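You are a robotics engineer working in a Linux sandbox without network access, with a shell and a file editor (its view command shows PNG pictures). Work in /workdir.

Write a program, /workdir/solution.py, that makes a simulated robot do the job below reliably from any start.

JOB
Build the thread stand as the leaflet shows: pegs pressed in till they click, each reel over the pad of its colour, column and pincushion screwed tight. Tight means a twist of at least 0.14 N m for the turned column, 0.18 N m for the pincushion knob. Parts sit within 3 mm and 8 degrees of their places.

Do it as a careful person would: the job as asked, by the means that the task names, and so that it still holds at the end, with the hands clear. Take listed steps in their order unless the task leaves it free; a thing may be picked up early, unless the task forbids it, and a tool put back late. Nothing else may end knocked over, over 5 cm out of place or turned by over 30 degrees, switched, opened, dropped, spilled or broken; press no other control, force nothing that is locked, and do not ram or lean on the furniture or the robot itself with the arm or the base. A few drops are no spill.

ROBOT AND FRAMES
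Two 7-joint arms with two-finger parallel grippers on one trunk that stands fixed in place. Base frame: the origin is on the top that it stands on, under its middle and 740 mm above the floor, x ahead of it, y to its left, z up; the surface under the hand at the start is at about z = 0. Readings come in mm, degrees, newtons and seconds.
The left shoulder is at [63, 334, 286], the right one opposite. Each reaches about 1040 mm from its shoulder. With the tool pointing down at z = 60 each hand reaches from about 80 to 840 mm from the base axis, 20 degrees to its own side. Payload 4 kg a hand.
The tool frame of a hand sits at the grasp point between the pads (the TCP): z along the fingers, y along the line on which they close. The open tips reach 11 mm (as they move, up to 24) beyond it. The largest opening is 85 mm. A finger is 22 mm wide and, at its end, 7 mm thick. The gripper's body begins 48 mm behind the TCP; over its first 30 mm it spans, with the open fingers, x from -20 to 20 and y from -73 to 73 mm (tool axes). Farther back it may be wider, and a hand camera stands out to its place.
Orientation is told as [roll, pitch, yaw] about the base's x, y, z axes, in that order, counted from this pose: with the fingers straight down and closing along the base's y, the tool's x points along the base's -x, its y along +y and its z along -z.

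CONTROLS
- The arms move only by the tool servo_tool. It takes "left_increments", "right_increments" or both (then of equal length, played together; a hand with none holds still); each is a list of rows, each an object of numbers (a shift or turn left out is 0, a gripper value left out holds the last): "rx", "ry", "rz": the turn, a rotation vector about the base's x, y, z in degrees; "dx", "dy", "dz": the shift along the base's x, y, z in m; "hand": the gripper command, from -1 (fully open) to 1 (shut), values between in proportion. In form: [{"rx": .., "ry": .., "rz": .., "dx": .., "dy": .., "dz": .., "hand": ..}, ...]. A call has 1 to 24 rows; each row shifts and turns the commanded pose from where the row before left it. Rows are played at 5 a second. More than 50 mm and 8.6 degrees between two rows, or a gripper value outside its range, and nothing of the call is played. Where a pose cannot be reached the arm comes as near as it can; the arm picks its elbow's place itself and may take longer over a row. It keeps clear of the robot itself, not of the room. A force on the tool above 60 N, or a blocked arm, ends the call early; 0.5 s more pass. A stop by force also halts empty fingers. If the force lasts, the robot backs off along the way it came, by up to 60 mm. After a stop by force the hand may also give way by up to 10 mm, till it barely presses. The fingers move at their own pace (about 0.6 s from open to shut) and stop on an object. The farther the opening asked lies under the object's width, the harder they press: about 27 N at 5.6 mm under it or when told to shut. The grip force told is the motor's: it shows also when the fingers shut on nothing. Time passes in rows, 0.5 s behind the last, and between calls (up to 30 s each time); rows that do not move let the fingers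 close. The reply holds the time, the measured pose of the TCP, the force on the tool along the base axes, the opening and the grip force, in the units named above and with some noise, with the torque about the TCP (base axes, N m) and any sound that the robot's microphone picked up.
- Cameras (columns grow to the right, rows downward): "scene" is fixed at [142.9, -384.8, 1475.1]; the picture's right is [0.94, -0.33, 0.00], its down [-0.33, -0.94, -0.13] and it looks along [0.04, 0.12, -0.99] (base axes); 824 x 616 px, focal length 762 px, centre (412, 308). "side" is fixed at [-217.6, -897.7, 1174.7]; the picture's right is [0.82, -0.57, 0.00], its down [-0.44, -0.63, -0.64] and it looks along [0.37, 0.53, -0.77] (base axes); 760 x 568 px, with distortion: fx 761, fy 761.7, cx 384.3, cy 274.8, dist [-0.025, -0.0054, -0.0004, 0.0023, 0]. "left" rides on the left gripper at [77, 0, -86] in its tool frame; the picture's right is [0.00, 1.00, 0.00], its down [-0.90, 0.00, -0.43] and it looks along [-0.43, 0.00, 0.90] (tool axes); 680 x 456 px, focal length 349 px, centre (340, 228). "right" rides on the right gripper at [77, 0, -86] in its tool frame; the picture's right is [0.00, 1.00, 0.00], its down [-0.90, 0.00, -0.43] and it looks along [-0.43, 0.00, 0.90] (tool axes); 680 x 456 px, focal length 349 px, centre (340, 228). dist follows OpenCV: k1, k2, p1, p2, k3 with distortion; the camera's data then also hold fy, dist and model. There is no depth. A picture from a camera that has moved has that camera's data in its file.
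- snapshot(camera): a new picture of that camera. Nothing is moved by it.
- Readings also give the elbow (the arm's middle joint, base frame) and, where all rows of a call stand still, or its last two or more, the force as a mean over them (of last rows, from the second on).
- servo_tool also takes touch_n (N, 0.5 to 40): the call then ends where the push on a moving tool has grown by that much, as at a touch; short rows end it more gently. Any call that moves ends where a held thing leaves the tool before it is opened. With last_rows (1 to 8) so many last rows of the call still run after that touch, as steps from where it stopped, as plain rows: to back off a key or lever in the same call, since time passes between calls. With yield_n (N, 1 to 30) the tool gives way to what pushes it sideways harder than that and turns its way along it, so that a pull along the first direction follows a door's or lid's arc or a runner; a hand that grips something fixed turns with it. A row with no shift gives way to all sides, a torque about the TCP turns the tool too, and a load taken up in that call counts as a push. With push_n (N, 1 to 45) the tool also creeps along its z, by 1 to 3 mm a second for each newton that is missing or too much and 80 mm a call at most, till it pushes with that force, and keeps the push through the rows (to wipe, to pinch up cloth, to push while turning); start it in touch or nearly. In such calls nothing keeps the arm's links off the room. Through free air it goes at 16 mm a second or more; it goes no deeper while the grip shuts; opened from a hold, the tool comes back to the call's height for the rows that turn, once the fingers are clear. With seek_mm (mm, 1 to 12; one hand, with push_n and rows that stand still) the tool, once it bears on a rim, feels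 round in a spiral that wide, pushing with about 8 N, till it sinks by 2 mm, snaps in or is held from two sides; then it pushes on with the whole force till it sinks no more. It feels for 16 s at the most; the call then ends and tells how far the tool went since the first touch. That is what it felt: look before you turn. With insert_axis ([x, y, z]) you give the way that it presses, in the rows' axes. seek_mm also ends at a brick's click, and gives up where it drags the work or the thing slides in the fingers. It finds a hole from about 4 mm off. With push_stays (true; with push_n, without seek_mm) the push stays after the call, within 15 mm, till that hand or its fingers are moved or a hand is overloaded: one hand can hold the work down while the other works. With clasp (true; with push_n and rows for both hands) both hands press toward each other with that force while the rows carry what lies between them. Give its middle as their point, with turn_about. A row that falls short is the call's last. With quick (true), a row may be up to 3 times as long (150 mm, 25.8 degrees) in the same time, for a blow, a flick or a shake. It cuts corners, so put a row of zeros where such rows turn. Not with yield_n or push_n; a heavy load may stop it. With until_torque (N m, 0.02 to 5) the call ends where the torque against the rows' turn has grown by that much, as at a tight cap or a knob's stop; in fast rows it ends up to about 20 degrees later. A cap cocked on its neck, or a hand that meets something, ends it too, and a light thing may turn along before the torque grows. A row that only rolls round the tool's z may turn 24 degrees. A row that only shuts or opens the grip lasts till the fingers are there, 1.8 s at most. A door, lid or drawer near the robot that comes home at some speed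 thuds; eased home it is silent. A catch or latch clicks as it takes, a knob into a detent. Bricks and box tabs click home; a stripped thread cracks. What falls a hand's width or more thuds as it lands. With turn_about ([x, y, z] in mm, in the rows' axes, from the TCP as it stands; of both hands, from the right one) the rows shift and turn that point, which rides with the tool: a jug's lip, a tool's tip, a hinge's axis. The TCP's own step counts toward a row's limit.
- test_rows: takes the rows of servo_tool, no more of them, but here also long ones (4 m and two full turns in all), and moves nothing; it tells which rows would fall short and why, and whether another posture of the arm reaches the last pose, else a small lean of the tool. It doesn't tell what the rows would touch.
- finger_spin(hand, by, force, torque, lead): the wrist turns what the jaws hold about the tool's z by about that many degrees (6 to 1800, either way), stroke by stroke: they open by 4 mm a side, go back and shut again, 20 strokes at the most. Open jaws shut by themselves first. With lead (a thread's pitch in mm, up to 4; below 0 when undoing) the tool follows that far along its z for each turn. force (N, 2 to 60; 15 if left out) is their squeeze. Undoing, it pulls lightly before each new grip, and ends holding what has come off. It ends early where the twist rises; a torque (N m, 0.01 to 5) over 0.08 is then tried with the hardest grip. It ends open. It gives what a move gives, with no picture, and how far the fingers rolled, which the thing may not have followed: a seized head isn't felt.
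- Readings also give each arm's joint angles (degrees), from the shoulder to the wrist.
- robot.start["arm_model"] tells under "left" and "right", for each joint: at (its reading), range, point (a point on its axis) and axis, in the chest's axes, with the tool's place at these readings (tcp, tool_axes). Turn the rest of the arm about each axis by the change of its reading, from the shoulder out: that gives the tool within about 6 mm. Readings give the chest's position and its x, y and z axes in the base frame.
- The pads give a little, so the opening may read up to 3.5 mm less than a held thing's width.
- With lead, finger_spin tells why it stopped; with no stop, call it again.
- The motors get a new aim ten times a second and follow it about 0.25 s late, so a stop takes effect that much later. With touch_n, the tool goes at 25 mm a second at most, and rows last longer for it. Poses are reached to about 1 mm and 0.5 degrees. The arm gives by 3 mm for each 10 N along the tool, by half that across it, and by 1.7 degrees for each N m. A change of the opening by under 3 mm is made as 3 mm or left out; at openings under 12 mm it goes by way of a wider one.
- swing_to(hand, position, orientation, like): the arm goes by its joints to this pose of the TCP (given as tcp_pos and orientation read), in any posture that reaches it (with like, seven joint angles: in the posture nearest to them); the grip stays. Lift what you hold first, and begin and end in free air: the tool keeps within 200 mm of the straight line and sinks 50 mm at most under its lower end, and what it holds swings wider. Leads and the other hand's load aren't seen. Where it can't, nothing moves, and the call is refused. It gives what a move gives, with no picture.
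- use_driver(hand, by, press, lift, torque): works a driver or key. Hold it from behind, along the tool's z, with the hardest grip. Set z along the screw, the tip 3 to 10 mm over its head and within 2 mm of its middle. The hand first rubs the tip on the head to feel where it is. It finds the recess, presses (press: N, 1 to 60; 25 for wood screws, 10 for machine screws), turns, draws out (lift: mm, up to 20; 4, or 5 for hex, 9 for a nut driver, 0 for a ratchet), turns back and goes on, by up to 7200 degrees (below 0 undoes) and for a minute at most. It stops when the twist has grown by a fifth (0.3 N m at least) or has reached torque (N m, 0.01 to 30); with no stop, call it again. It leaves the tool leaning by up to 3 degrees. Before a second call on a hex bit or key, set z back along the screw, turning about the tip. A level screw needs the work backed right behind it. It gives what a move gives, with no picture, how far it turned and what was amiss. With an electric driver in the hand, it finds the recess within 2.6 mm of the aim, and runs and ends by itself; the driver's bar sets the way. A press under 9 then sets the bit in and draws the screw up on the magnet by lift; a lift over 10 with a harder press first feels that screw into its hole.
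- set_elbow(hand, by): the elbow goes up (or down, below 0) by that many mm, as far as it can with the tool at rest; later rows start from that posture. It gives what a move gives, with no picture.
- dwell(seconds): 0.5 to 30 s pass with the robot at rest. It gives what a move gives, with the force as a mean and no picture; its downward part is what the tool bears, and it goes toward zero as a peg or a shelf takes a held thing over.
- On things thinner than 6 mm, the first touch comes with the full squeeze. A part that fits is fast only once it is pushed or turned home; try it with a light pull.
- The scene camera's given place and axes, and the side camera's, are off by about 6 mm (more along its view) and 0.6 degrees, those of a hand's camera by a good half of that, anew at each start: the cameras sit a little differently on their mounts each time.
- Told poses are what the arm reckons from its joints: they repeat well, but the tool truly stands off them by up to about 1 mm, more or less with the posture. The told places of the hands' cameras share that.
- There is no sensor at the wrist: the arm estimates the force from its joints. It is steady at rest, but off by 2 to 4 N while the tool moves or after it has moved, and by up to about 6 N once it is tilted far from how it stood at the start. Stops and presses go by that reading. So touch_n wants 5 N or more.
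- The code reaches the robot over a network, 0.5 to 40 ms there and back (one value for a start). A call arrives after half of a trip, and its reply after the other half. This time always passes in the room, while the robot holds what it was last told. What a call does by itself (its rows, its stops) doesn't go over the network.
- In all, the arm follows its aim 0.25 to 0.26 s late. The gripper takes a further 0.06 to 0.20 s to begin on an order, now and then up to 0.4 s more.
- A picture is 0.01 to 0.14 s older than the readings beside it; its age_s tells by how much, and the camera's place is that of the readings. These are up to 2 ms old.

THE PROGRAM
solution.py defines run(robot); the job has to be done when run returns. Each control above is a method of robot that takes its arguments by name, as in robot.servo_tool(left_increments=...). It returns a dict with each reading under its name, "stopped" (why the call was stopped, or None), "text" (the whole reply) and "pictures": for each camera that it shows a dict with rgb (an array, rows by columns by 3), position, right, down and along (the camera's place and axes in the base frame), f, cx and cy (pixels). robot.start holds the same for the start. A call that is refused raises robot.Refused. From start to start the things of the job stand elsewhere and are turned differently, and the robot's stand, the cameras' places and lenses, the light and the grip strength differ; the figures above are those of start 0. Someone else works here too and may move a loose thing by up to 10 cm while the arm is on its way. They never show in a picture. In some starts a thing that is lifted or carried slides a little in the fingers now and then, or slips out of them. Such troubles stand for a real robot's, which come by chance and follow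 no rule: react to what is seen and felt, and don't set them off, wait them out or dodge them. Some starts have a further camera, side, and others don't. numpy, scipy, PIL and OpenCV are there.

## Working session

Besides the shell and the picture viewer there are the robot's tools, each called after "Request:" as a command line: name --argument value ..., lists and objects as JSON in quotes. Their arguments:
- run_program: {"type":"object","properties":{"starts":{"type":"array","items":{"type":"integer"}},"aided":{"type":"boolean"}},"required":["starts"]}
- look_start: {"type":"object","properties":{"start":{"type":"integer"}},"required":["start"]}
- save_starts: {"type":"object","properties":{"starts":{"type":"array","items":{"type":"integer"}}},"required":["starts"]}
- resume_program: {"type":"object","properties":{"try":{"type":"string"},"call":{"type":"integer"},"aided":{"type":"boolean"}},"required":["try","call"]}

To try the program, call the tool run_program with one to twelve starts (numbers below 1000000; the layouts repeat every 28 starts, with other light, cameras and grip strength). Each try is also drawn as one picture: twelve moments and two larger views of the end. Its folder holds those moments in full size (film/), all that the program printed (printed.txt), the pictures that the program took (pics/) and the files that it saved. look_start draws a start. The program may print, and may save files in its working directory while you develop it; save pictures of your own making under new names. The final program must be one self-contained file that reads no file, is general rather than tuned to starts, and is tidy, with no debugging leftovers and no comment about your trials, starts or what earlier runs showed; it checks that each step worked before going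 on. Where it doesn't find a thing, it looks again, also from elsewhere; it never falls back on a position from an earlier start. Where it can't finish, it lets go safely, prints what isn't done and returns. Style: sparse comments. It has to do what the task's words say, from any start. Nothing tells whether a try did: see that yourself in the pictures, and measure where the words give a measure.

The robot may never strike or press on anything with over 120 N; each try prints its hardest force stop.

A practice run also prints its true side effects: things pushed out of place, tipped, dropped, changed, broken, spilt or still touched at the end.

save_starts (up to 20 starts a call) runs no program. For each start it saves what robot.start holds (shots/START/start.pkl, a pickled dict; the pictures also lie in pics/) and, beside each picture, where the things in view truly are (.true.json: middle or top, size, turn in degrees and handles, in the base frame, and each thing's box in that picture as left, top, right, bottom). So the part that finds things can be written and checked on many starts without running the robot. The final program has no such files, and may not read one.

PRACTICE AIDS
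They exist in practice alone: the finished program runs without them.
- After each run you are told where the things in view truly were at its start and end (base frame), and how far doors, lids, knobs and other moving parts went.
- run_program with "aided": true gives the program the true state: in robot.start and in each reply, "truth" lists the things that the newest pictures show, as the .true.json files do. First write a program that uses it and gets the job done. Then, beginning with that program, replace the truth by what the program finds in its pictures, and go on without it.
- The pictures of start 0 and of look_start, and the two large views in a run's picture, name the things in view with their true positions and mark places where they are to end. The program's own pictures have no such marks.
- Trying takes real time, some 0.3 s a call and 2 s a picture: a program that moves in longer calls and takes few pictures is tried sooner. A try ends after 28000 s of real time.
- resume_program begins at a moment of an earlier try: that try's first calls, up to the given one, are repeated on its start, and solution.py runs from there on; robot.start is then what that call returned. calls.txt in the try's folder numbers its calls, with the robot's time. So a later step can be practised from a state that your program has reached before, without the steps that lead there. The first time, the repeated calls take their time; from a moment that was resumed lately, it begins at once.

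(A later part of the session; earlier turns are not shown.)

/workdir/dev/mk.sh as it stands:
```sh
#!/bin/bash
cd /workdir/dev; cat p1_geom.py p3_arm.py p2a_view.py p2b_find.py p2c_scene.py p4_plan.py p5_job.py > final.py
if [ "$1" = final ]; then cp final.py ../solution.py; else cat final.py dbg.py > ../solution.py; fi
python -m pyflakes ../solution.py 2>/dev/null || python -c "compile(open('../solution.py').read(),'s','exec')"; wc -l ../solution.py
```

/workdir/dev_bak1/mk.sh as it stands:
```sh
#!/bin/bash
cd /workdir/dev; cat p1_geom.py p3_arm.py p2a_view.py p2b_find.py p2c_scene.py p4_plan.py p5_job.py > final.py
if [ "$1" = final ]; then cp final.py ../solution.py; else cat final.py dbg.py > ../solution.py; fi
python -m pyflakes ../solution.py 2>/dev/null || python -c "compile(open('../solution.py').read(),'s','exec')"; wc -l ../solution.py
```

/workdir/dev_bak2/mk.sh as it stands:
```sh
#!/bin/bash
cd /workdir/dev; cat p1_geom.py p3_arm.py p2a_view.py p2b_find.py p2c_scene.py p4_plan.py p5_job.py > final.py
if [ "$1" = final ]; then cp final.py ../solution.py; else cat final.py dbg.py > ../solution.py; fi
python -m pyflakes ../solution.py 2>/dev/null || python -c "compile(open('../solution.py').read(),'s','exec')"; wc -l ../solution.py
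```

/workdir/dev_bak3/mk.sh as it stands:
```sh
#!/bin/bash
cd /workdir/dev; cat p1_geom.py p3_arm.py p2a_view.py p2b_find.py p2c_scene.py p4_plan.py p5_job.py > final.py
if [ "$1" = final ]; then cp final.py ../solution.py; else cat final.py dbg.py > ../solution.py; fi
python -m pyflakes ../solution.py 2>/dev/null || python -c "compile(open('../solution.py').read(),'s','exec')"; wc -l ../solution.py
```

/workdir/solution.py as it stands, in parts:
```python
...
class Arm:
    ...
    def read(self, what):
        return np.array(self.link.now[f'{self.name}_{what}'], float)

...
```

```bash
cd /workdir/dev; ./mk.sh final; cd ..; python -m pyflakes solution.py; grep -n "#" solution.py | cut -c1-170; grep -n -i -E "truth|open\(|pickle|import os|debug|print\(" solution.py; python - <<'E'
import ast,re,collections
s=open('/workdir/solution.py').read(); t=ast.parse(s)
names=[n.name for n in ast.walk(t) if isinstance(n,(ast.FunctionDef,ast.ClassDef))]+[x.id for n in t.body if isinstance(n,ast.Assign) for tg in n.targets for x in ast.walk(tg) if isinstance(x,ast.Name)]
names+=[n.attr for n in ast.walk(t) if isinstance(n,ast.Attribute) and isinstance(n.ctx,ast.Store)]
print([n for n in set(names) if len(re.findall(r'\b'+n+r'\b',s))<2], max(map(len,s.splitlines())))
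E
cp solution.py keep/solution_026.py; rm -rf dev_bak3; cp -r dev dev_bak3; df -h /workdir | tail -1
```

```text
2014 ../solution.py
26:# log red/green, log blue/green and log brightness over the table's; then the spreads of saturation, hue and brightness
277:# ---------------------------------------------------------------- arms
519:# ---------------------------------------------------------------- cameras
654:# ---------------------------------------------------------------- finding things
1037:# ---------------------------------------------------------------- the scene
1053:# The leaflet's order; within a stage it is free.
1177:# ---------------------------------------------------------------- planning
1189:        # Lowered a little, so that fingertips may come close over what a part lies on.
1428:# ---------------------------------------------------------------- the job
1446:    # ------------------------------------------------------------ moving and looking
1581:    # ------------------------------------------------------------ picking up
1718:    # ------------------------------------------------------------ putting down
1765:    # ------------------------------------------------------------ fitting
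1802:            # One picture cannot tell a slide from a tilt, so the part feels for its height beside the hole.
1839:                # Under load the hand creeps away from its shoulder, which would jam a peg.
1948:    # ------------------------------------------------------------ the whole
1987:                    print(f'Setback: {trouble}.')
2003:                print(f'While clearing the hands: {trouble}.')
2011:        print(f'Giving up: {reason}.')
2014:    print('Not done: ' + ', '.join(left) + '.' if left else 'The thread stand is built.')
['run', '__str__'] 149
/dev/vda        252G  4.0G   78G   5% /
python3.13: No module named pyflakes
```

Request:
run_program --starts '[200,201,202,203,204,205,206,207,208,209]'

```text
start 200: the program ran to its end; ended at 816 s after 373 calls; force stops 0; side effects: none; picture: runs/026_start200/film.png
truly, at the start (base frame, mm): thread stand foot middle [220.0, -20.0, 18.0], turned -80.0 degrees; red cotton reel middle [277.0, 312.0, 31.0], turned 158.0 degrees; yellow cotton reel middle [161.0, 318.0, 31.0], turned -161.0 degrees; green cotton reel middle [336.0, 183.0, 31.0], turned -154.0 degrees; blue cotton reel middle [66.0, 160.0, 23.0], turned 40.0 degrees; white cotton reel middle [225.0, 369.0, 31.0], turned 37.0 degrees; pin dish middle [265.0, -439.0, 13.0], turned 142.0 degrees; wooden peg middle [175.0, -180.0, 42.0], turned -90.0 degrees; wooden peg middle [175.0, -230.0, 42.0], turned -90.0 degrees; wooden peg middle [175.0, -280.0, 42.0], turned -90.0 degrees; wooden peg middle [175.0, -330.0, 42.0], turned -90.0 degrees; wooden peg middle [175.0, -380.0, 42.0], turned -90.0 degrees; turned column middle [250.0, -180.0, 63.0], turned -90.0 degrees; pincushion knob middle [313.0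, -280.0, 33.0], turned 94.0 degrees; thread stand leaflet middle [531.0, 81.0, 133.0], turned -89.0 degrees; thread stand board middle [280.0, -280.0, 12.0], turned -90.0 degrees
truly, at the end (base frame, mm): thread stand foot middle [220.0, -20.0, 18.0], turned -80.0 degrees; red cotton reel middle [166.0, -29.0, 56.0], turned 116.0 degrees; yellow cotton reel middle [214.0, -74.0, 56.0], turned -148.0 degrees; green cotton reel middle [270.0, -44.0, 56.0], turned -148.0 degrees; blue cotton reel middle [258.0, 20.0, 56.0], turned -33.0 degrees; white cotton reel middle [194.0, 29.0, 56.0], turned 30.0 degrees; pin dish middle [221.0, -20.0, 115.0], turned -146.0 degrees; wooden peg middle [166.0, -30.0, 56.0], turned -110.0 degrees; wooden peg middle [213.0, -74.0, 56.0], turned -91.0 degrees; wooden peg middle [270.0, -44.0, 56.0], turned -166.0 degrees; wooden peg middle [258.0, 20.0, 56.0], turned -163.0 degrees; wooden peg middle [194.0, 29.0, 56.0], turned 156.0 degrees; turned column middle [220.0, -20.0, 77.0], turned -90.0 degrees; pincushion knob middle [220.0, -20.0, 148.0], turned 106.0 degrees; thread stand board middle [280.0, -279.0, 12.0], turned -90.0 degrees; reel board middle [280.0, 250.0, 9.0], turned -90.0 degrees
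The thread stand is built.

start 201: the program ran to its end; ended at 800 s after 364 calls; force stops 0; side effects: none; picture: runs/026_start201/film.png
truly, at the start (base frame, mm): thread stand foot middle [339.0, -171.0, 18.0], turned -163.0 degrees; red cotton reel middle [302.0, 199.0, 31.0], turned -96.0 degrees; yellow cotton reel middle [201.0, 218.0, 31.0], turned 123.0 degrees; green cotton reel middle [381.0, -2.0, 31.0], turned 180.0 degrees; blue cotton reel middle [146.0, 23.0, 23.0], turned -19.0 degrees; white cotton reel middle [157.0, 107.0, 15.0], turned 102.0 degrees; pin dish middle [319.0, -536.0, 16.0], turned -178.0 degrees; wooden peg middle [225.0, -330.0, 42.0], turned -90.0 degrees; wooden peg middle [225.0, -380.0, 42.0], turned -90.0 degrees; wooden peg middle [225.0, -430.0, 42.0], turned -90.0 degrees; wooden peg middle [225.0, -480.0, 42.0], turned -90.0 degrees; wooden peg middle [225.0, -530.0, 42.0], turned -90.0 degrees; turned column middle [300.0, -330.0, 63.0], turned -90.0 degrees; pincushion knob middle [394.0, -352.0, 33.0], turned 75.0 degrees; thread stand leaflet middle [596.0, -88.0, 133.0], turned -96.0 degrees; thread stand board middle [330.0, -430.0, 12.0], turned -90.0 degrees
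truly, at the end (base frame, mm): thread stand foot middle [339.0, -172.0, 18.0], turned -163.0 degrees; red cotton reel middle [323.0, -119.0, 56.0], turned -82.0 degrees; yellow cotton reel middle [284.0, -171.0, 56.0], turned 46.0 degrees; green cotton reel middle [322.0, -224.0, 56.0], turned 144.0 degrees; blue cotton reel middle [383.0, -205.0, 56.0], turned -6.0 degrees; white cotton reel middle [385.0, -140.0, 56.0], turned -105.0 degrees; pin dish middle [340.0, -172.0, 115.0], turned -139.0 degrees; wooden peg middle [323.0, -119.0, 56.0], turned -107.0 degrees; wooden peg middle [284.0, -171.0, 56.0], turned -79.0 degrees; wooden peg middle [322.0, -224.0, 56.0], turned -62.0 degrees; wooden peg middle [383.0, -205.0, 56.0], turned -46.0 degrees; wooden peg middle [384.0, -140.0, 56.0], turned -44.0 degrees; turned column middle [339.0, -172.0, 77.0], turned -63.0 degrees; pincushion knob middle [339.0, -172.0, 148.0], turned 113.0 degrees; thread stand board middle [330.0, -430.0, 12.0], turned -90.0 degrees; reel board middle [330.0, 100.0, 9.0], turned -90.0 degrees
The thread stand is built.

start 202: the program ran to its end; ended at 838 s after 370 calls; force stops 0; side effects: none; picture: runs/026_start202/film.png
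truly, at the start (base frame, mm): thread stand foot middle [282.0, -112.0, 18.0], turned 113.0 degrees; red cotton reel middle [327.0, 174.0, 31.0], turned 12.0 degrees; yellow cotton reel middle [176.0, 276.0, 31.0], turned 14.0 degrees; green cotton reel middle [236.0, 327.0, 15.0], turned -178.0 degrees; blue cotton reel middle [74.0, 85.0, 23.0], turned 47.0 degrees; white cotton reel middle [179.0, 192.0, 31.0], turned -81.0 degrees; pin dish middle [265.0, -458.0, 16.0], turned -90.0 degrees; wooden peg middle [175.0, -280.0, 42.0], turned -90.0 degrees; wooden peg middle [175.0, -330.0, 42.0], turned -90.0 degrees; wooden peg middle [175.0, -380.0, 42.0], turned -90.0 degrees; wooden peg middle [175.0, -430.0, 42.0], turned -90.0 degrees; wooden peg middle [175.0, -480.0, 42.0], turned -90.0 degrees; turned column middle [250.0, -280.0, 63.0], turned -90.0 degrees; pincushion knob middle [336.0, -319.0, 33.0], turned 147.0 degrees; thread stand leaflet middle [539.0, -82.0, 133.0], turned -91.0 degrees; thread stand board middle [280.0, -380.0, 12.0], turned -90.0 degrees
truly, at the end (base frame, mm): thread stand foot middle [282.0, -111.0, 18.0], turned 113.0 degrees; red cotton reel middle [332.0, -90.0, 56.0], turned -16.0 degrees; yellow cotton reel middle [277.0, -57.0, 56.0], turned 46.0 degrees; green cotton reel middle [228.0, -100.0, 56.0], turned -120.0 degrees; blue cotton reel middle [254.0, -159.0, 56.0], turned 35.0 degrees; white cotton reel middle [318.0, -152.0, 56.0], turned -122.0 degrees; pin dish middle [281.0, -112.0, 115.0], turned -37.0 degrees; wooden peg middle [332.0, -90.0, 56.0], turned -162.0 degrees; wooden peg middle [277.0, -57.0, 56.0], turned -149.0 degrees; wooden peg middle [228.0, -99.0, 56.0], turned 165.0 degrees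; wooden peg middle [254.0, -159.0, 56.0], turned -89.0 degrees; wooden peg middle [318.0, -153.0, 56.0], turned -9.0 degrees; turned column middle [282.0, -111.0, 77.0], turned -74.0 degrees; pincushion knob middle [282.0, -111.0, 148.0], turned -176.0 degrees; thread stand board middle [279.0, -379.0, 12.0], turned -90.0 degrees; reel board middle [280.0, 150.0, 9.0], turned -90.0 degrees
The thread stand is built.

start 203: the program ran to its end; ended at 893 s after 424 calls; force stops 0; side effects: none; picture: runs/026_start203/film.png
truly, at the start (base frame, mm): thread stand foot middle [275.0, -112.0, 18.0], turned 134.0 degrees; red cotton reel middle [343.0, 169.0, 31.0], turned -71.0 degrees; yellow cotton reel middle [98.0, 139.0, 23.0], turned -43.0 degrees; green cotton reel middle [237.0, 217.0, 31.0], turned 41.0 degrees; blue cotton reel middle [114.0, 30.0, 23.0], turned 114.0 degrees; white cotton reel middle [199.0, 320.0, 15.0], turned 4.0 degrees; pin dish middle [265.0, -458.0, 16.0], turned -90.0 degrees; wooden peg middle [175.0, -280.0, 42.0], turned -90.0 degrees; wooden peg middle [175.0, -330.0, 42.0], turned -90.0 degrees; wooden peg middle [175.0, -380.0, 42.0], turned -90.0 degrees; wooden peg middle [175.0, -430.0, 42.0], turned -90.0 degrees; wooden peg middle [175.0, -480.0, 42.0], turned -90.0 degrees; turned column middle [250.0, -280.0, 63.0], turned -90.0 degrees; pincushion knob middle [340.0, -312.0, 33.0], turned 49.0 degrees; thread stand leaflet middle [557.0, -145.0, 133.0], turned -88.0 degrees; reel board middle [280.0, 150.0, 9.0], turned -90.0 degrees
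truly, at the end (base frame, mm): thread stand foot middle [276.0, -111.0, 18.0], turned 133.0 degrees; red cotton reel middle [317.0, -74.0, 56.0], turned -76.0 degrees; yellow cotton reel middle [253.0, -61.0, 56.0], turned -77.0 degrees; green cotton reel middle [222.0, -117.0, 56.0], turned 40.0 degrees; blue cotton reel middle [265.0, -165.0, 56.0], turned 118.0 degrees; white cotton reel middle [323.0, -137.0, 56.0], turned -106.0 degrees; pin dish middle [276.0, -111.0, 115.0], turned -30.0 degrees; wooden peg middle [317.0, -73.0, 56.0], turned -163.0 degrees; wooden peg middle [253.0, -60.0, 56.0], turned -154.0 degrees; wooden peg middle [221.0, -117.0, 56.0], turned -58.0 degrees; wooden peg middle [265.0, -164.0, 56.0], turned -108.0 degrees; wooden peg middle [324.0, -138.0, 56.0], turned -21.0 degrees; turned column middle [276.0, -111.0, 77.0], turned -72.0 degrees; pincushion knob middle [276.0, -111.0, 148.0], turned 102.0 degrees; thread stand board middle [281.0, -380.0, 12.0], turned -90.0 degrees; reel board middle [280.0, 150.0, 9.0], turned -90.0 degrees
Setback: the fingers did not get hold of the dish.
The thread stand is built.

start 204: the program ran to its end; ended at 765 s after 329 calls; force stops 0; side effects: none; picture: runs/026_start204/film.png
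truly, at the start (base frame, mm): thread stand foot middle [354.0, -163.0, 18.0], turned 156.0 degrees; red cotton reel middle [313.0, 184.0, 31.0], turned -131.0 degrees; yellow cotton reel middle [141.0, 199.0, 23.0], turned -152.0 degrees; green cotton reel middle [406.0, 3.0, 31.0], turned 84.0 degrees; blue cotton reel middle [159.0, 34.0, 15.0], turned 90.0 degrees; white cotton reel middle [211.0, 167.0, 31.0], turned -108.0 degrees; pin dish middle [300.0, -586.0, 14.0], turned 173.0 degrees; wooden peg middle [225.0, -330.0, 42.0], turned -90.0 degrees; wooden peg middle [225.0, -380.0, 42.0], turned -90.0 degrees; wooden peg middle [225.0, -430.0, 42.0], turned -90.0 degrees; wooden peg middle [225.0, -480.0, 42.0], turned -90.0 degrees; wooden peg middle [225.0, -530.0, 42.0], turned -90.0 degrees; turned column middle [300.0, -330.0, 63.0], turned -90.0 degrees; pincushion knob middle [414.0, -495.0, 33.0], turned -160.0 degrees; thread stand leaflet middle [592.0, -95.0, 133.0], turned -90.0 degrees; reel board middle [330.0, 100.0, 9.0], turned -90.0 degrees
truly, at the end (base frame, mm): thread stand foot middle [354.0, -163.0, 18.0], turned 156.0 degrees; red cotton reel middle [377.0, -112.0, 56.0], turned -144.0 degrees; yellow cotton reel middle [314.0, -125.0, 56.0], turned -163.0 degrees; green cotton reel middle [306.0, -190.0, 56.0], turned 76.0 degrees; blue cotton reel middle [366.0, -217.0, 56.0], turned -104.0 degrees; white cotton reel middle [409.0, -169.0, 56.0], turned -148.0 degrees; pin dish middle [355.0, -163.0, 115.0], turned -99.0 degrees; wooden peg middle [377.0, -113.0, 56.0], turned -93.0 degrees; wooden peg middle [313.0, -126.0, 56.0], turned -71.0 degrees; wooden peg middle [306.0, -190.0, 56.0], turned -31.0 degrees;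 wooden peg middle [365.0, -216.0, 56.0], turned -25.0 degrees; turned column middle [354.0, -163.0, 77.0], turned -63.0 degrees; pincushion knob middle [354.0, -163.0, 148.0], turned -91.0 degrees; thread stand board middle [330.0, -430.0, 12.0], turned -90.0 degrees; reel board middle [330.0, 100.0, 9.0], turned -90.0 degrees
The thread stand is built.

start 205: the program ran to its end; ended at 968 s after 458 calls; force stops 0; side effects: none; picture: runs/026_start205/film.png
truly, at the start (base frame, mm): thread stand foot middle [297.0, -69.0, 18.0], turned -84.0 degrees; red cotton reel middle [415.0, 126.0, 31.0], turned -25.0 degrees; yellow cotton reel middle [151.0, 241.0, 23.0], turned 99.0 degrees; green cotton reel middle [367.0, 195.0, 31.0], turned 147.0 degrees; blue cotton reel middle [151.0, 108.0, 23.0], turned -80.0 degrees; white cotton reel middle [206.0, 196.0, 31.0], turned 57.0 degrees; pin dish middle [315.0, -408.0, 16.0], turned -90.0 degrees; wooden peg middle [225.0, -230.0, 42.0], turned -90.0 degrees; wooden peg middle [225.0, -280.0, 42.0], turned -90.0 degrees; wooden peg middle [225.0, -330.0, 42.0], turned -90.0 degrees; wooden peg middle [225.0, -380.0, 42.0], turned -90.0 degrees; wooden peg middle [225.0, -430.0, 42.0], turned -90.0 degrees; turned column middle [300.0, -230.0, 63.0], turned -90.0 degrees; pincushion knob middle [373.0, -274.0, 33.0], turned -179.0 degrees; thread stand leaflet middle [589.0, -50.0, 133.0], turned -92.0 degrees; thread stand board middle [330.0, -330.0, 12.0], turned -90.0 degrees
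truly, at the end (base frame, mm): thread stand foot middle [297.0, -69.0, 18.0], turned -84.0 degrees; red cotton reel middle [242.0, -75.0, 56.0], turned -17.0 degrees; yellow cotton reel middle [285.0, -123.0, 56.0], turned 121.0 degrees; green cotton reel middle [344.0, -97.0, 56.0], turned 141.0 degrees; blue cotton reel middle [338.0, -32.0, 56.0], turned -99.0 degrees; white cotton reel middle [275.0, -19.0, 56.0], turned 29.0 degrees; pin dish middle [297.0, -69.0, 115.0], turned -43.0 degrees; wooden peg middle [242.0, -74.0, 56.0], turned -102.0 degrees; wooden peg middle [285.0, -123.0, 56.0], turned -76.0 degrees; wooden peg middle [344.0, -97.0, 56.0], turned -78.0 degrees; wooden peg middle [338.0, -33.0, 56.0], turned 11.0 degrees; wooden peg middle [275.0, -19.0, 56.0], turned -18.0 degrees; turned column middle [297.0, -69.0, 77.0], turned -89.0 degrees; pincushion knob middle [297.0, -69.0, 148.0], turned 21.0 degrees; thread stand board middle [330.0, -330.0, 12.0], turned -90.0 degrees; reel board middle [330.0, 200.0, 9.0], turned -90.0 degrees
Setback: the right arm stopped in row 8 (right hand): the held thing left the tool.
The thread stand is built.

start 206: the program ran to its end; ended at 801 s after 366 calls; force stops 0; side effects: none; picture: runs/026_start206/film.png
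truly, at the start (base frame, mm): thread stand foot middle [232.0, 253.0, 18.0], turned -180.0 degrees; red cotton reel middle [279.0, 529.0, 31.0], turned -8.0 degrees; yellow cotton reel middle [51.0, 611.0, 15.0], turned -97.0 degrees; green cotton reel middle [260.0, 636.0, 31.0], turned -19.0 degrees; blue cotton reel middle [11.0, 534.0, 23.0], turned -46.0 degrees; white cotton reel middle [164.0, 523.0, 31.0], turned 116.0 degrees; pin dish middle [215.0, -108.0, 16.0], turned -90.0 degrees; wooden peg middle [125.0, 70.0, 42.0], turned -90.0 degrees; wooden peg middle [125.0, 20.0, 42.0], turned -90.0 degrees; wooden peg middle [125.0, -30.0, 42.0], turned -90.0 degrees; wooden peg middle [125.0, -80.0, 42.0], turned -90.0 degrees; wooden peg middle [125.0, -130.0, 42.0], turned -90.0 degrees; turned column middle [200.0, 70.0, 63.0], turned -90.0 degrees; pincushion knob middle [229.0, -13.0, 33.0], turned 151.0 degrees; thread stand leaflet middle [484.0, 240.0, 133.0], turned -88.0 degrees; thread stand board middle [230.0, -30.0, 12.0], turned -90.0 degrees
truly, at the end (base frame, mm): thread stand foot middle [232.0, 253.0, 18.0], turned -180.0 degrees; red cotton reel middle [232.0, 307.0, 56.0], turned -66.0 degrees; yellow cotton reel middle [179.0, 269.0, 56.0], turned 135.0 degrees; green cotton reel middle [200.0, 208.0, 56.0], turned -82.0 degrees; blue cotton reel middle [265.0, 208.0, 56.0], turned -155.0 degrees; white cotton reel middle [285.0, 270.0, 56.0], turned 59.0 degrees; pin dish middle [232.0, 253.0, 115.0], turned -69.0 degrees; wooden peg middle [232.0, 308.0, 56.0], turned -77.0 degrees; wooden peg middle [180.0, 270.0, 56.0], turned -57.0 degrees; wooden peg middle [200.0, 208.0, 56.0], turned -29.0 degrees; wooden peg middle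 [264.0, 208.0, 56.0], turned -94.0 degrees; wooden peg middle [284.0, 270.0, 56.0], turned -56.0 degrees; turned column middle [232.0, 253.0, 77.0], turned -82.0 degrees; pincushion knob middle [232.0, 253.0, 148.0], turned 176.0 degrees; reel board middle [224.0, 534.0, 9.0], turned -89.0 degrees; thread stand board middle [231.0, -32.0, 12.0], turned -90.0 degrees
The thread stand is built.

start 207: the program ran to its end; ended at 885 s after 375 calls; force stops 0; side effects: none; picture: runs/026_start207/film.png
truly, at the start (base frame, mm): thread stand foot middle [267.0, -110.0, 18.0], turned -66.0 degrees; red cotton reel middle [237.0, 160.0, 31.0], turned 28.0 degrees; yellow cotton reel middle [122.0, 121.0, 23.0], turned 65.0 degrees; green cotton reel middle [307.0, 302.0, 23.0], turned -121.0 degrees; blue cotton reel middle [111.0, 42.0, 23.0], turned 178.0 degrees; white cotton reel middle [129.0, 239.0, 26.0], turned 124.0 degrees; pin dish middle [265.0, -458.0, 16.0], turned -90.0 degrees; wooden peg middle [175.0, -280.0, 42.0], turned -90.0 degrees; wooden peg middle [175.0, -330.0, 42.0], turned -90.0 degrees; wooden peg middle [175.0, -380.0, 42.0], turned -90.0 degrees; wooden peg middle [175.0, -430.0, 42.0], turned -90.0 degrees; wooden peg middle [175.0, -480.0, 42.0], turned -90.0 degrees; turned column middle [250.0, -280.0, 63.0], turned -90.0 degrees; pincushion knob middle [336.0, -366.0, 33.0], turned -110.0 degrees; thread stand leaflet middle [548.0, -94.0, 133.0], turned -86.0 degrees; thread stand board middle [280.0, -380.0, 12.0], turned -90.0 degrees
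truly, at the end (base frame, mm): thread stand foot middle [266.0, -110.0, 18.0], turned -66.0 degrees; red cotton reel middle [215.0, -132.0, 56.0], turned 16.0 degrees; yellow cotton reel middle [272.0, -164.0, 56.0], turned 42.0 degrees; green cotton reel middle [320.0, -122.0, 56.0], turned 162.0 degrees; blue cotton reel middle [294.0, -63.0, 56.0], turned 119.0 degrees; white cotton reel middle [229.0, -69.0, 56.0], turned -170.0 degrees; pin dish middle [266.0, -110.0, 115.0], turned -34.0 degrees; wooden peg middle [216.0, -132.0, 56.0], turned 175.0 degrees; wooden peg middle [272.0, -164.0, 56.0], turned 177.0 degrees; wooden peg middle [320.0, -121.0, 56.0], turned 175.0 degrees; wooden peg middle [294.0, -62.0, 56.0], turned -106.0 degrees; wooden peg middle [230.0, -69.0, 56.0], turned -5.0 degrees; turned column middle [266.0, -110.0, 77.0], turned -80.0 degrees; pincushion knob middle [266.0, -110.0, 148.0], turned -66.0 degrees; thread stand board middle [280.0, -380.0, 12.0], turned -90.0 degrees; reel board middle [280.0, 150.0, 9.0], turned -90.0 degrees
The thread stand is built.

start 208: the program ran to its end; ended at 804 s after 362 calls; force stops 0; side effects: none; picture: runs/026_start208/film.png
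truly, at the start (base frame, mm): thread stand foot middle [357.0, -144.0, 18.0], turned -9.0 degrees; red cotton reel middle [296.0, 192.0, 31.0], turned -13.0 degrees; yellow cotton reel middle [269.0, 123.0, 31.0], turned -169.0 degrees; green cotton reel middle [371.0, 261.0, 23.0], turned 104.0 degrees; blue cotton reel middle [137.0, -9.0, 23.0], turned -25.0 degrees; white cotton reel middle [144.0, 205.0, 23.0], turned -14.0 degrees; pin dish middle [315.0, -508.0, 16.0], turned -90.0 degrees; wooden peg middle [225.0, -330.0, 42.0], turned -90.0 degrees; wooden peg middle [225.0, -380.0, 42.0], turned -90.0 degrees; wooden peg middle [225.0, -430.0, 42.0], turned -90.0 degrees; wooden peg middle [225.0, -480.0, 42.0], turned -90.0 degrees; wooden peg middle [225.0, -530.0, 42.0], turned -90.0 degrees; turned column middle [300.0, -330.0, 63.0], turned -90.0 degrees; pincushion knob middle [395.0, -335.0, 33.0], turned -107.0 degrees; thread stand leaflet middle [587.0, -214.0, 133.0], turned -92.0 degrees; thread stand board middle [330.0, -430.0, 12.0], turned -90.0 degrees
truly, at the end (base frame, mm): thread stand foot middle [357.0, -144.0, 18.0], turned -9.0 degrees; red cotton reel middle [349.0, -198.0, 56.0], turned -21.0 degrees; yellow cotton reel middle [406.0, -169.0, 56.0], turned 179.0 degrees; green cotton reel middle [396.0, -105.0, 56.0], turned 89.0 degrees; blue cotton reel middle [332.0, -95.0, 56.0], turned -81.0 degrees; white cotton reel middle [304.0, -152.0, 56.0], turned -29.0 degrees; pin dish middle [358.0, -144.0, 115.0], turned -45.0 degrees; wooden peg middle [349.0, -198.0, 56.0], turned -101.0 degrees; wooden peg middle [406.0, -169.0, 56.0], turned -70.0 degrees; wooden peg middle [396.0, -105.0, 56.0], turned -34.0 degrees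; wooden peg middle [332.0, -95.0, 56.0], turned -10.0 degrees; wooden peg middle [303.0, -152.0, 56.0], turned 12.0 degrees; turned column middle [357.0, -144.0, 77.0], turned -67.0 degrees; pincushion knob middle [357.0, -144.0, 148.0], turned -66.0 degrees; thread stand board middle [329.0, -431.0, 12.0], turned -90.0 degrees; reel board middle [330.0, 100.0, 9.0], turned -90.0 degrees
The thread stand is built.

start 209: the program ran to its end; ended at 833 s after 395 calls; force stops 0; side effects: none; picture: runs/026_start209/film.png
truly, at the start (base frame, mm): thread stand foot middle [330.0, -185.0, 18.0], turned -97.0 degrees; red cotton reel middle [338.0, 168.0, 31.0], turned 115.0 degrees; yellow cotton reel middle [149.0, 171.0, 23.0], turned 33.0 degrees; green cotton reel middle [383.0, -13.0, 31.0], turned -71.0 degrees; blue cotton reel middle [160.0, -1.0, 15.0], turned 97.0 degrees; white cotton reel middle [259.0, 214.0, 31.0], turned 95.0 degrees; pin dish middle [315.0, -508.0, 16.0], turned -90.0 degrees; wooden peg middle [225.0, -330.0, 42.0], turned -90.0 degrees; wooden peg middle [225.0, -380.0, 42.0], turned -90.0 degrees; wooden peg middle [225.0, -430.0, 42.0], turned -90.0 degrees; wooden peg middle [225.0, -480.0, 42.0], turned -90.0 degrees; wooden peg middle [225.0, -530.0, 42.0], turned -90.0 degrees; turned column middle [300.0, -330.0, 63.0], turned -90.0 degrees; pincushion knob middle [364.0, -385.0, 33.0], turned -52.0 degrees; reel board middle [330.0, 100.0, 9.0], turned -90.0 degrees; thread stand leaflet middle [593.0, -155.0, 133.0], turned -90.0 degrees
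truly, at the end (base frame, mm): thread stand foot middle [330.0, -185.0, 18.0], turned -97.0 degrees; red cotton reel middle [276.0, -179.0, 56.0], turned 132.0 degrees; yellow cotton reel middle [308.0, -235.0, 56.0], turned -11.0 degrees; green cotton reel middle [370.0, -222.0, 56.0], turned -72.0 degrees; blue cotton reel middle [378.0, -159.0, 56.0], turned -75.0 degrees; white cotton reel middle [319.0, -131.0, 56.0], turned 120.0 degrees; pin dish middle [330.0, -185.0, 115.0], turned -48.0 degrees; wooden peg middle [276.0, -179.0, 56.0], turned -104.0 degrees; wooden peg middle [307.0, -235.0, 56.0], turned -79.0 degrees; wooden peg middle [371.0, -223.0, 56.0], turned -74.0 degrees; wooden peg middle [378.0, -158.0, 56.0], turned -12.0 degrees; wooden peg middle [319.0, -131.0, 56.0], turned -13.0 degrees; turned column middle [330.0, -185.0, 77.0], turned -56.0 degrees; pincushion knob middle [330.0, -185.0, 148.0], turned 5.0 degrees; thread stand board middle [329.0, -430.0, 12.0], turned -90.0 degrees; reel board middle [330.0, 100.0, 9.0], turned -90.0 degrees
Setback: the knob is not where it was.
The thread stand is built.
```

```bash
cd /workdir; cmp solution.py keep/solution_026.py && echo same; wc -l solution.py; python3 -m py_compile solution.py && echo compiles; grep -nE "open\(|pickle|truth|imwrite|\.save\(" solution.py | head; ls; ls -d */ | head -50; ls tries 2>/dev/null | tail -20
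```

```text
same
2014 solution.py
compiles
__pycache__
dev
dev_bak1
dev_bak2
dev_bak3
keep
my
pics
runs
shots
solution.py
start0
__pycache__/
dev/
dev_bak1/
dev_bak2/
dev_bak3/
keep/
my/
pics/
runs/
shots/
start0/
```

```bash
cd /workdir; ls runs | tail -30; echo; d=$(ls -d runs/026* | head -1); echo $d; ls $d | head -30
```

```text
019_start122
019_start123
019_start124
019_start125
019_start126
019_start127
019_start128
020_start114
021_start114
022_start118
023_start118
024_start126
024_start129
024_start130
024_start131
024_start132
024_start133
024_start134
024_start135
025_start135
026_start200
026_start201
026_start202
026_start203
026_start204
026_start205
026_start206
026_start207
026_start208
026_start209

runs/026_start200
calls.txt
film
film.png
pics
printed.txt
solution.py
```

```bash
cd /workdir; for s in 200 201 202 203 204 205 206 207 208 209; do echo "=== $s"; cmp runs/026_start$s/solution.py solution.py; cat runs/026_start$s/printed.txt | cut -c1-220 | tail -25; done; ls runs/026_start203/film; ls runs/026_start203/pics | wc -l
```

```text
=== 200
The thread stand is built.
=== 201
The thread stand is built.
=== 202
The thread stand is built.
=== 203
Setback: the fingers did not get hold of the dish.
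The thread stand is built.
=== 204
The thread stand is built.
=== 205
Setback: the right arm stopped in row 8 (right hand): the held thing left the tool.
The thread stand is built.
=== 206
The thread stand is built.
=== 207
The thread stand is built.
=== 208
The thread stand is built.
=== 209
Setback: the knob is not where it was.
The thread stand is built.
00_0s.png
01_32s.png
02_60s.png
03_112s.png
04_140s.png
05_175s.png
06_218s.png
07_272s.png
08_338s.png
09_513s.png
10_678s.png
11_893s.png
144
```

```bash
cd /workdir; tail -30 runs/026_start203/calls.txt | cut -c1-260; grep -n "did not get hold" solution.py
```

```text
395 671.1 s servo_tool
396 674.3 s servo_tool
397 675.0 s servo_tool
398 675.8 s servo_tool
399 676.5 s servo_tool
400 678.1 s servo_tool
401 679.5 s servo_tool
402 679.6 s test_rows
403 682.5 s servo_tool
404 682.5 s snapshot
405 683.8 s servo_tool
406 685.3 s servo_tool
407 686.1 s servo_tool
408 686.8 s servo_tool
409 687.5 s servo_tool
410 688.8 s servo_tool
411 689.9 s servo_tool
412 691.2 s servo_tool
413 691.3 s test_rows
414 693.4 s servo_tool
415 693.5 s snapshot
416 694.6 s servo_tool
417 697.6 s servo_tool
418 758.0 s finger_spin
419 822.4 s finger_spin
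420 884.6 s finger_spin
421 885.9 s servo_tool
422 886.0 s snapshot
423 890.1 s servo_tool
424 893.1 s swing_to
1705:            raise Trouble(f'the fingers did not get hold of the {thing.name}')
```

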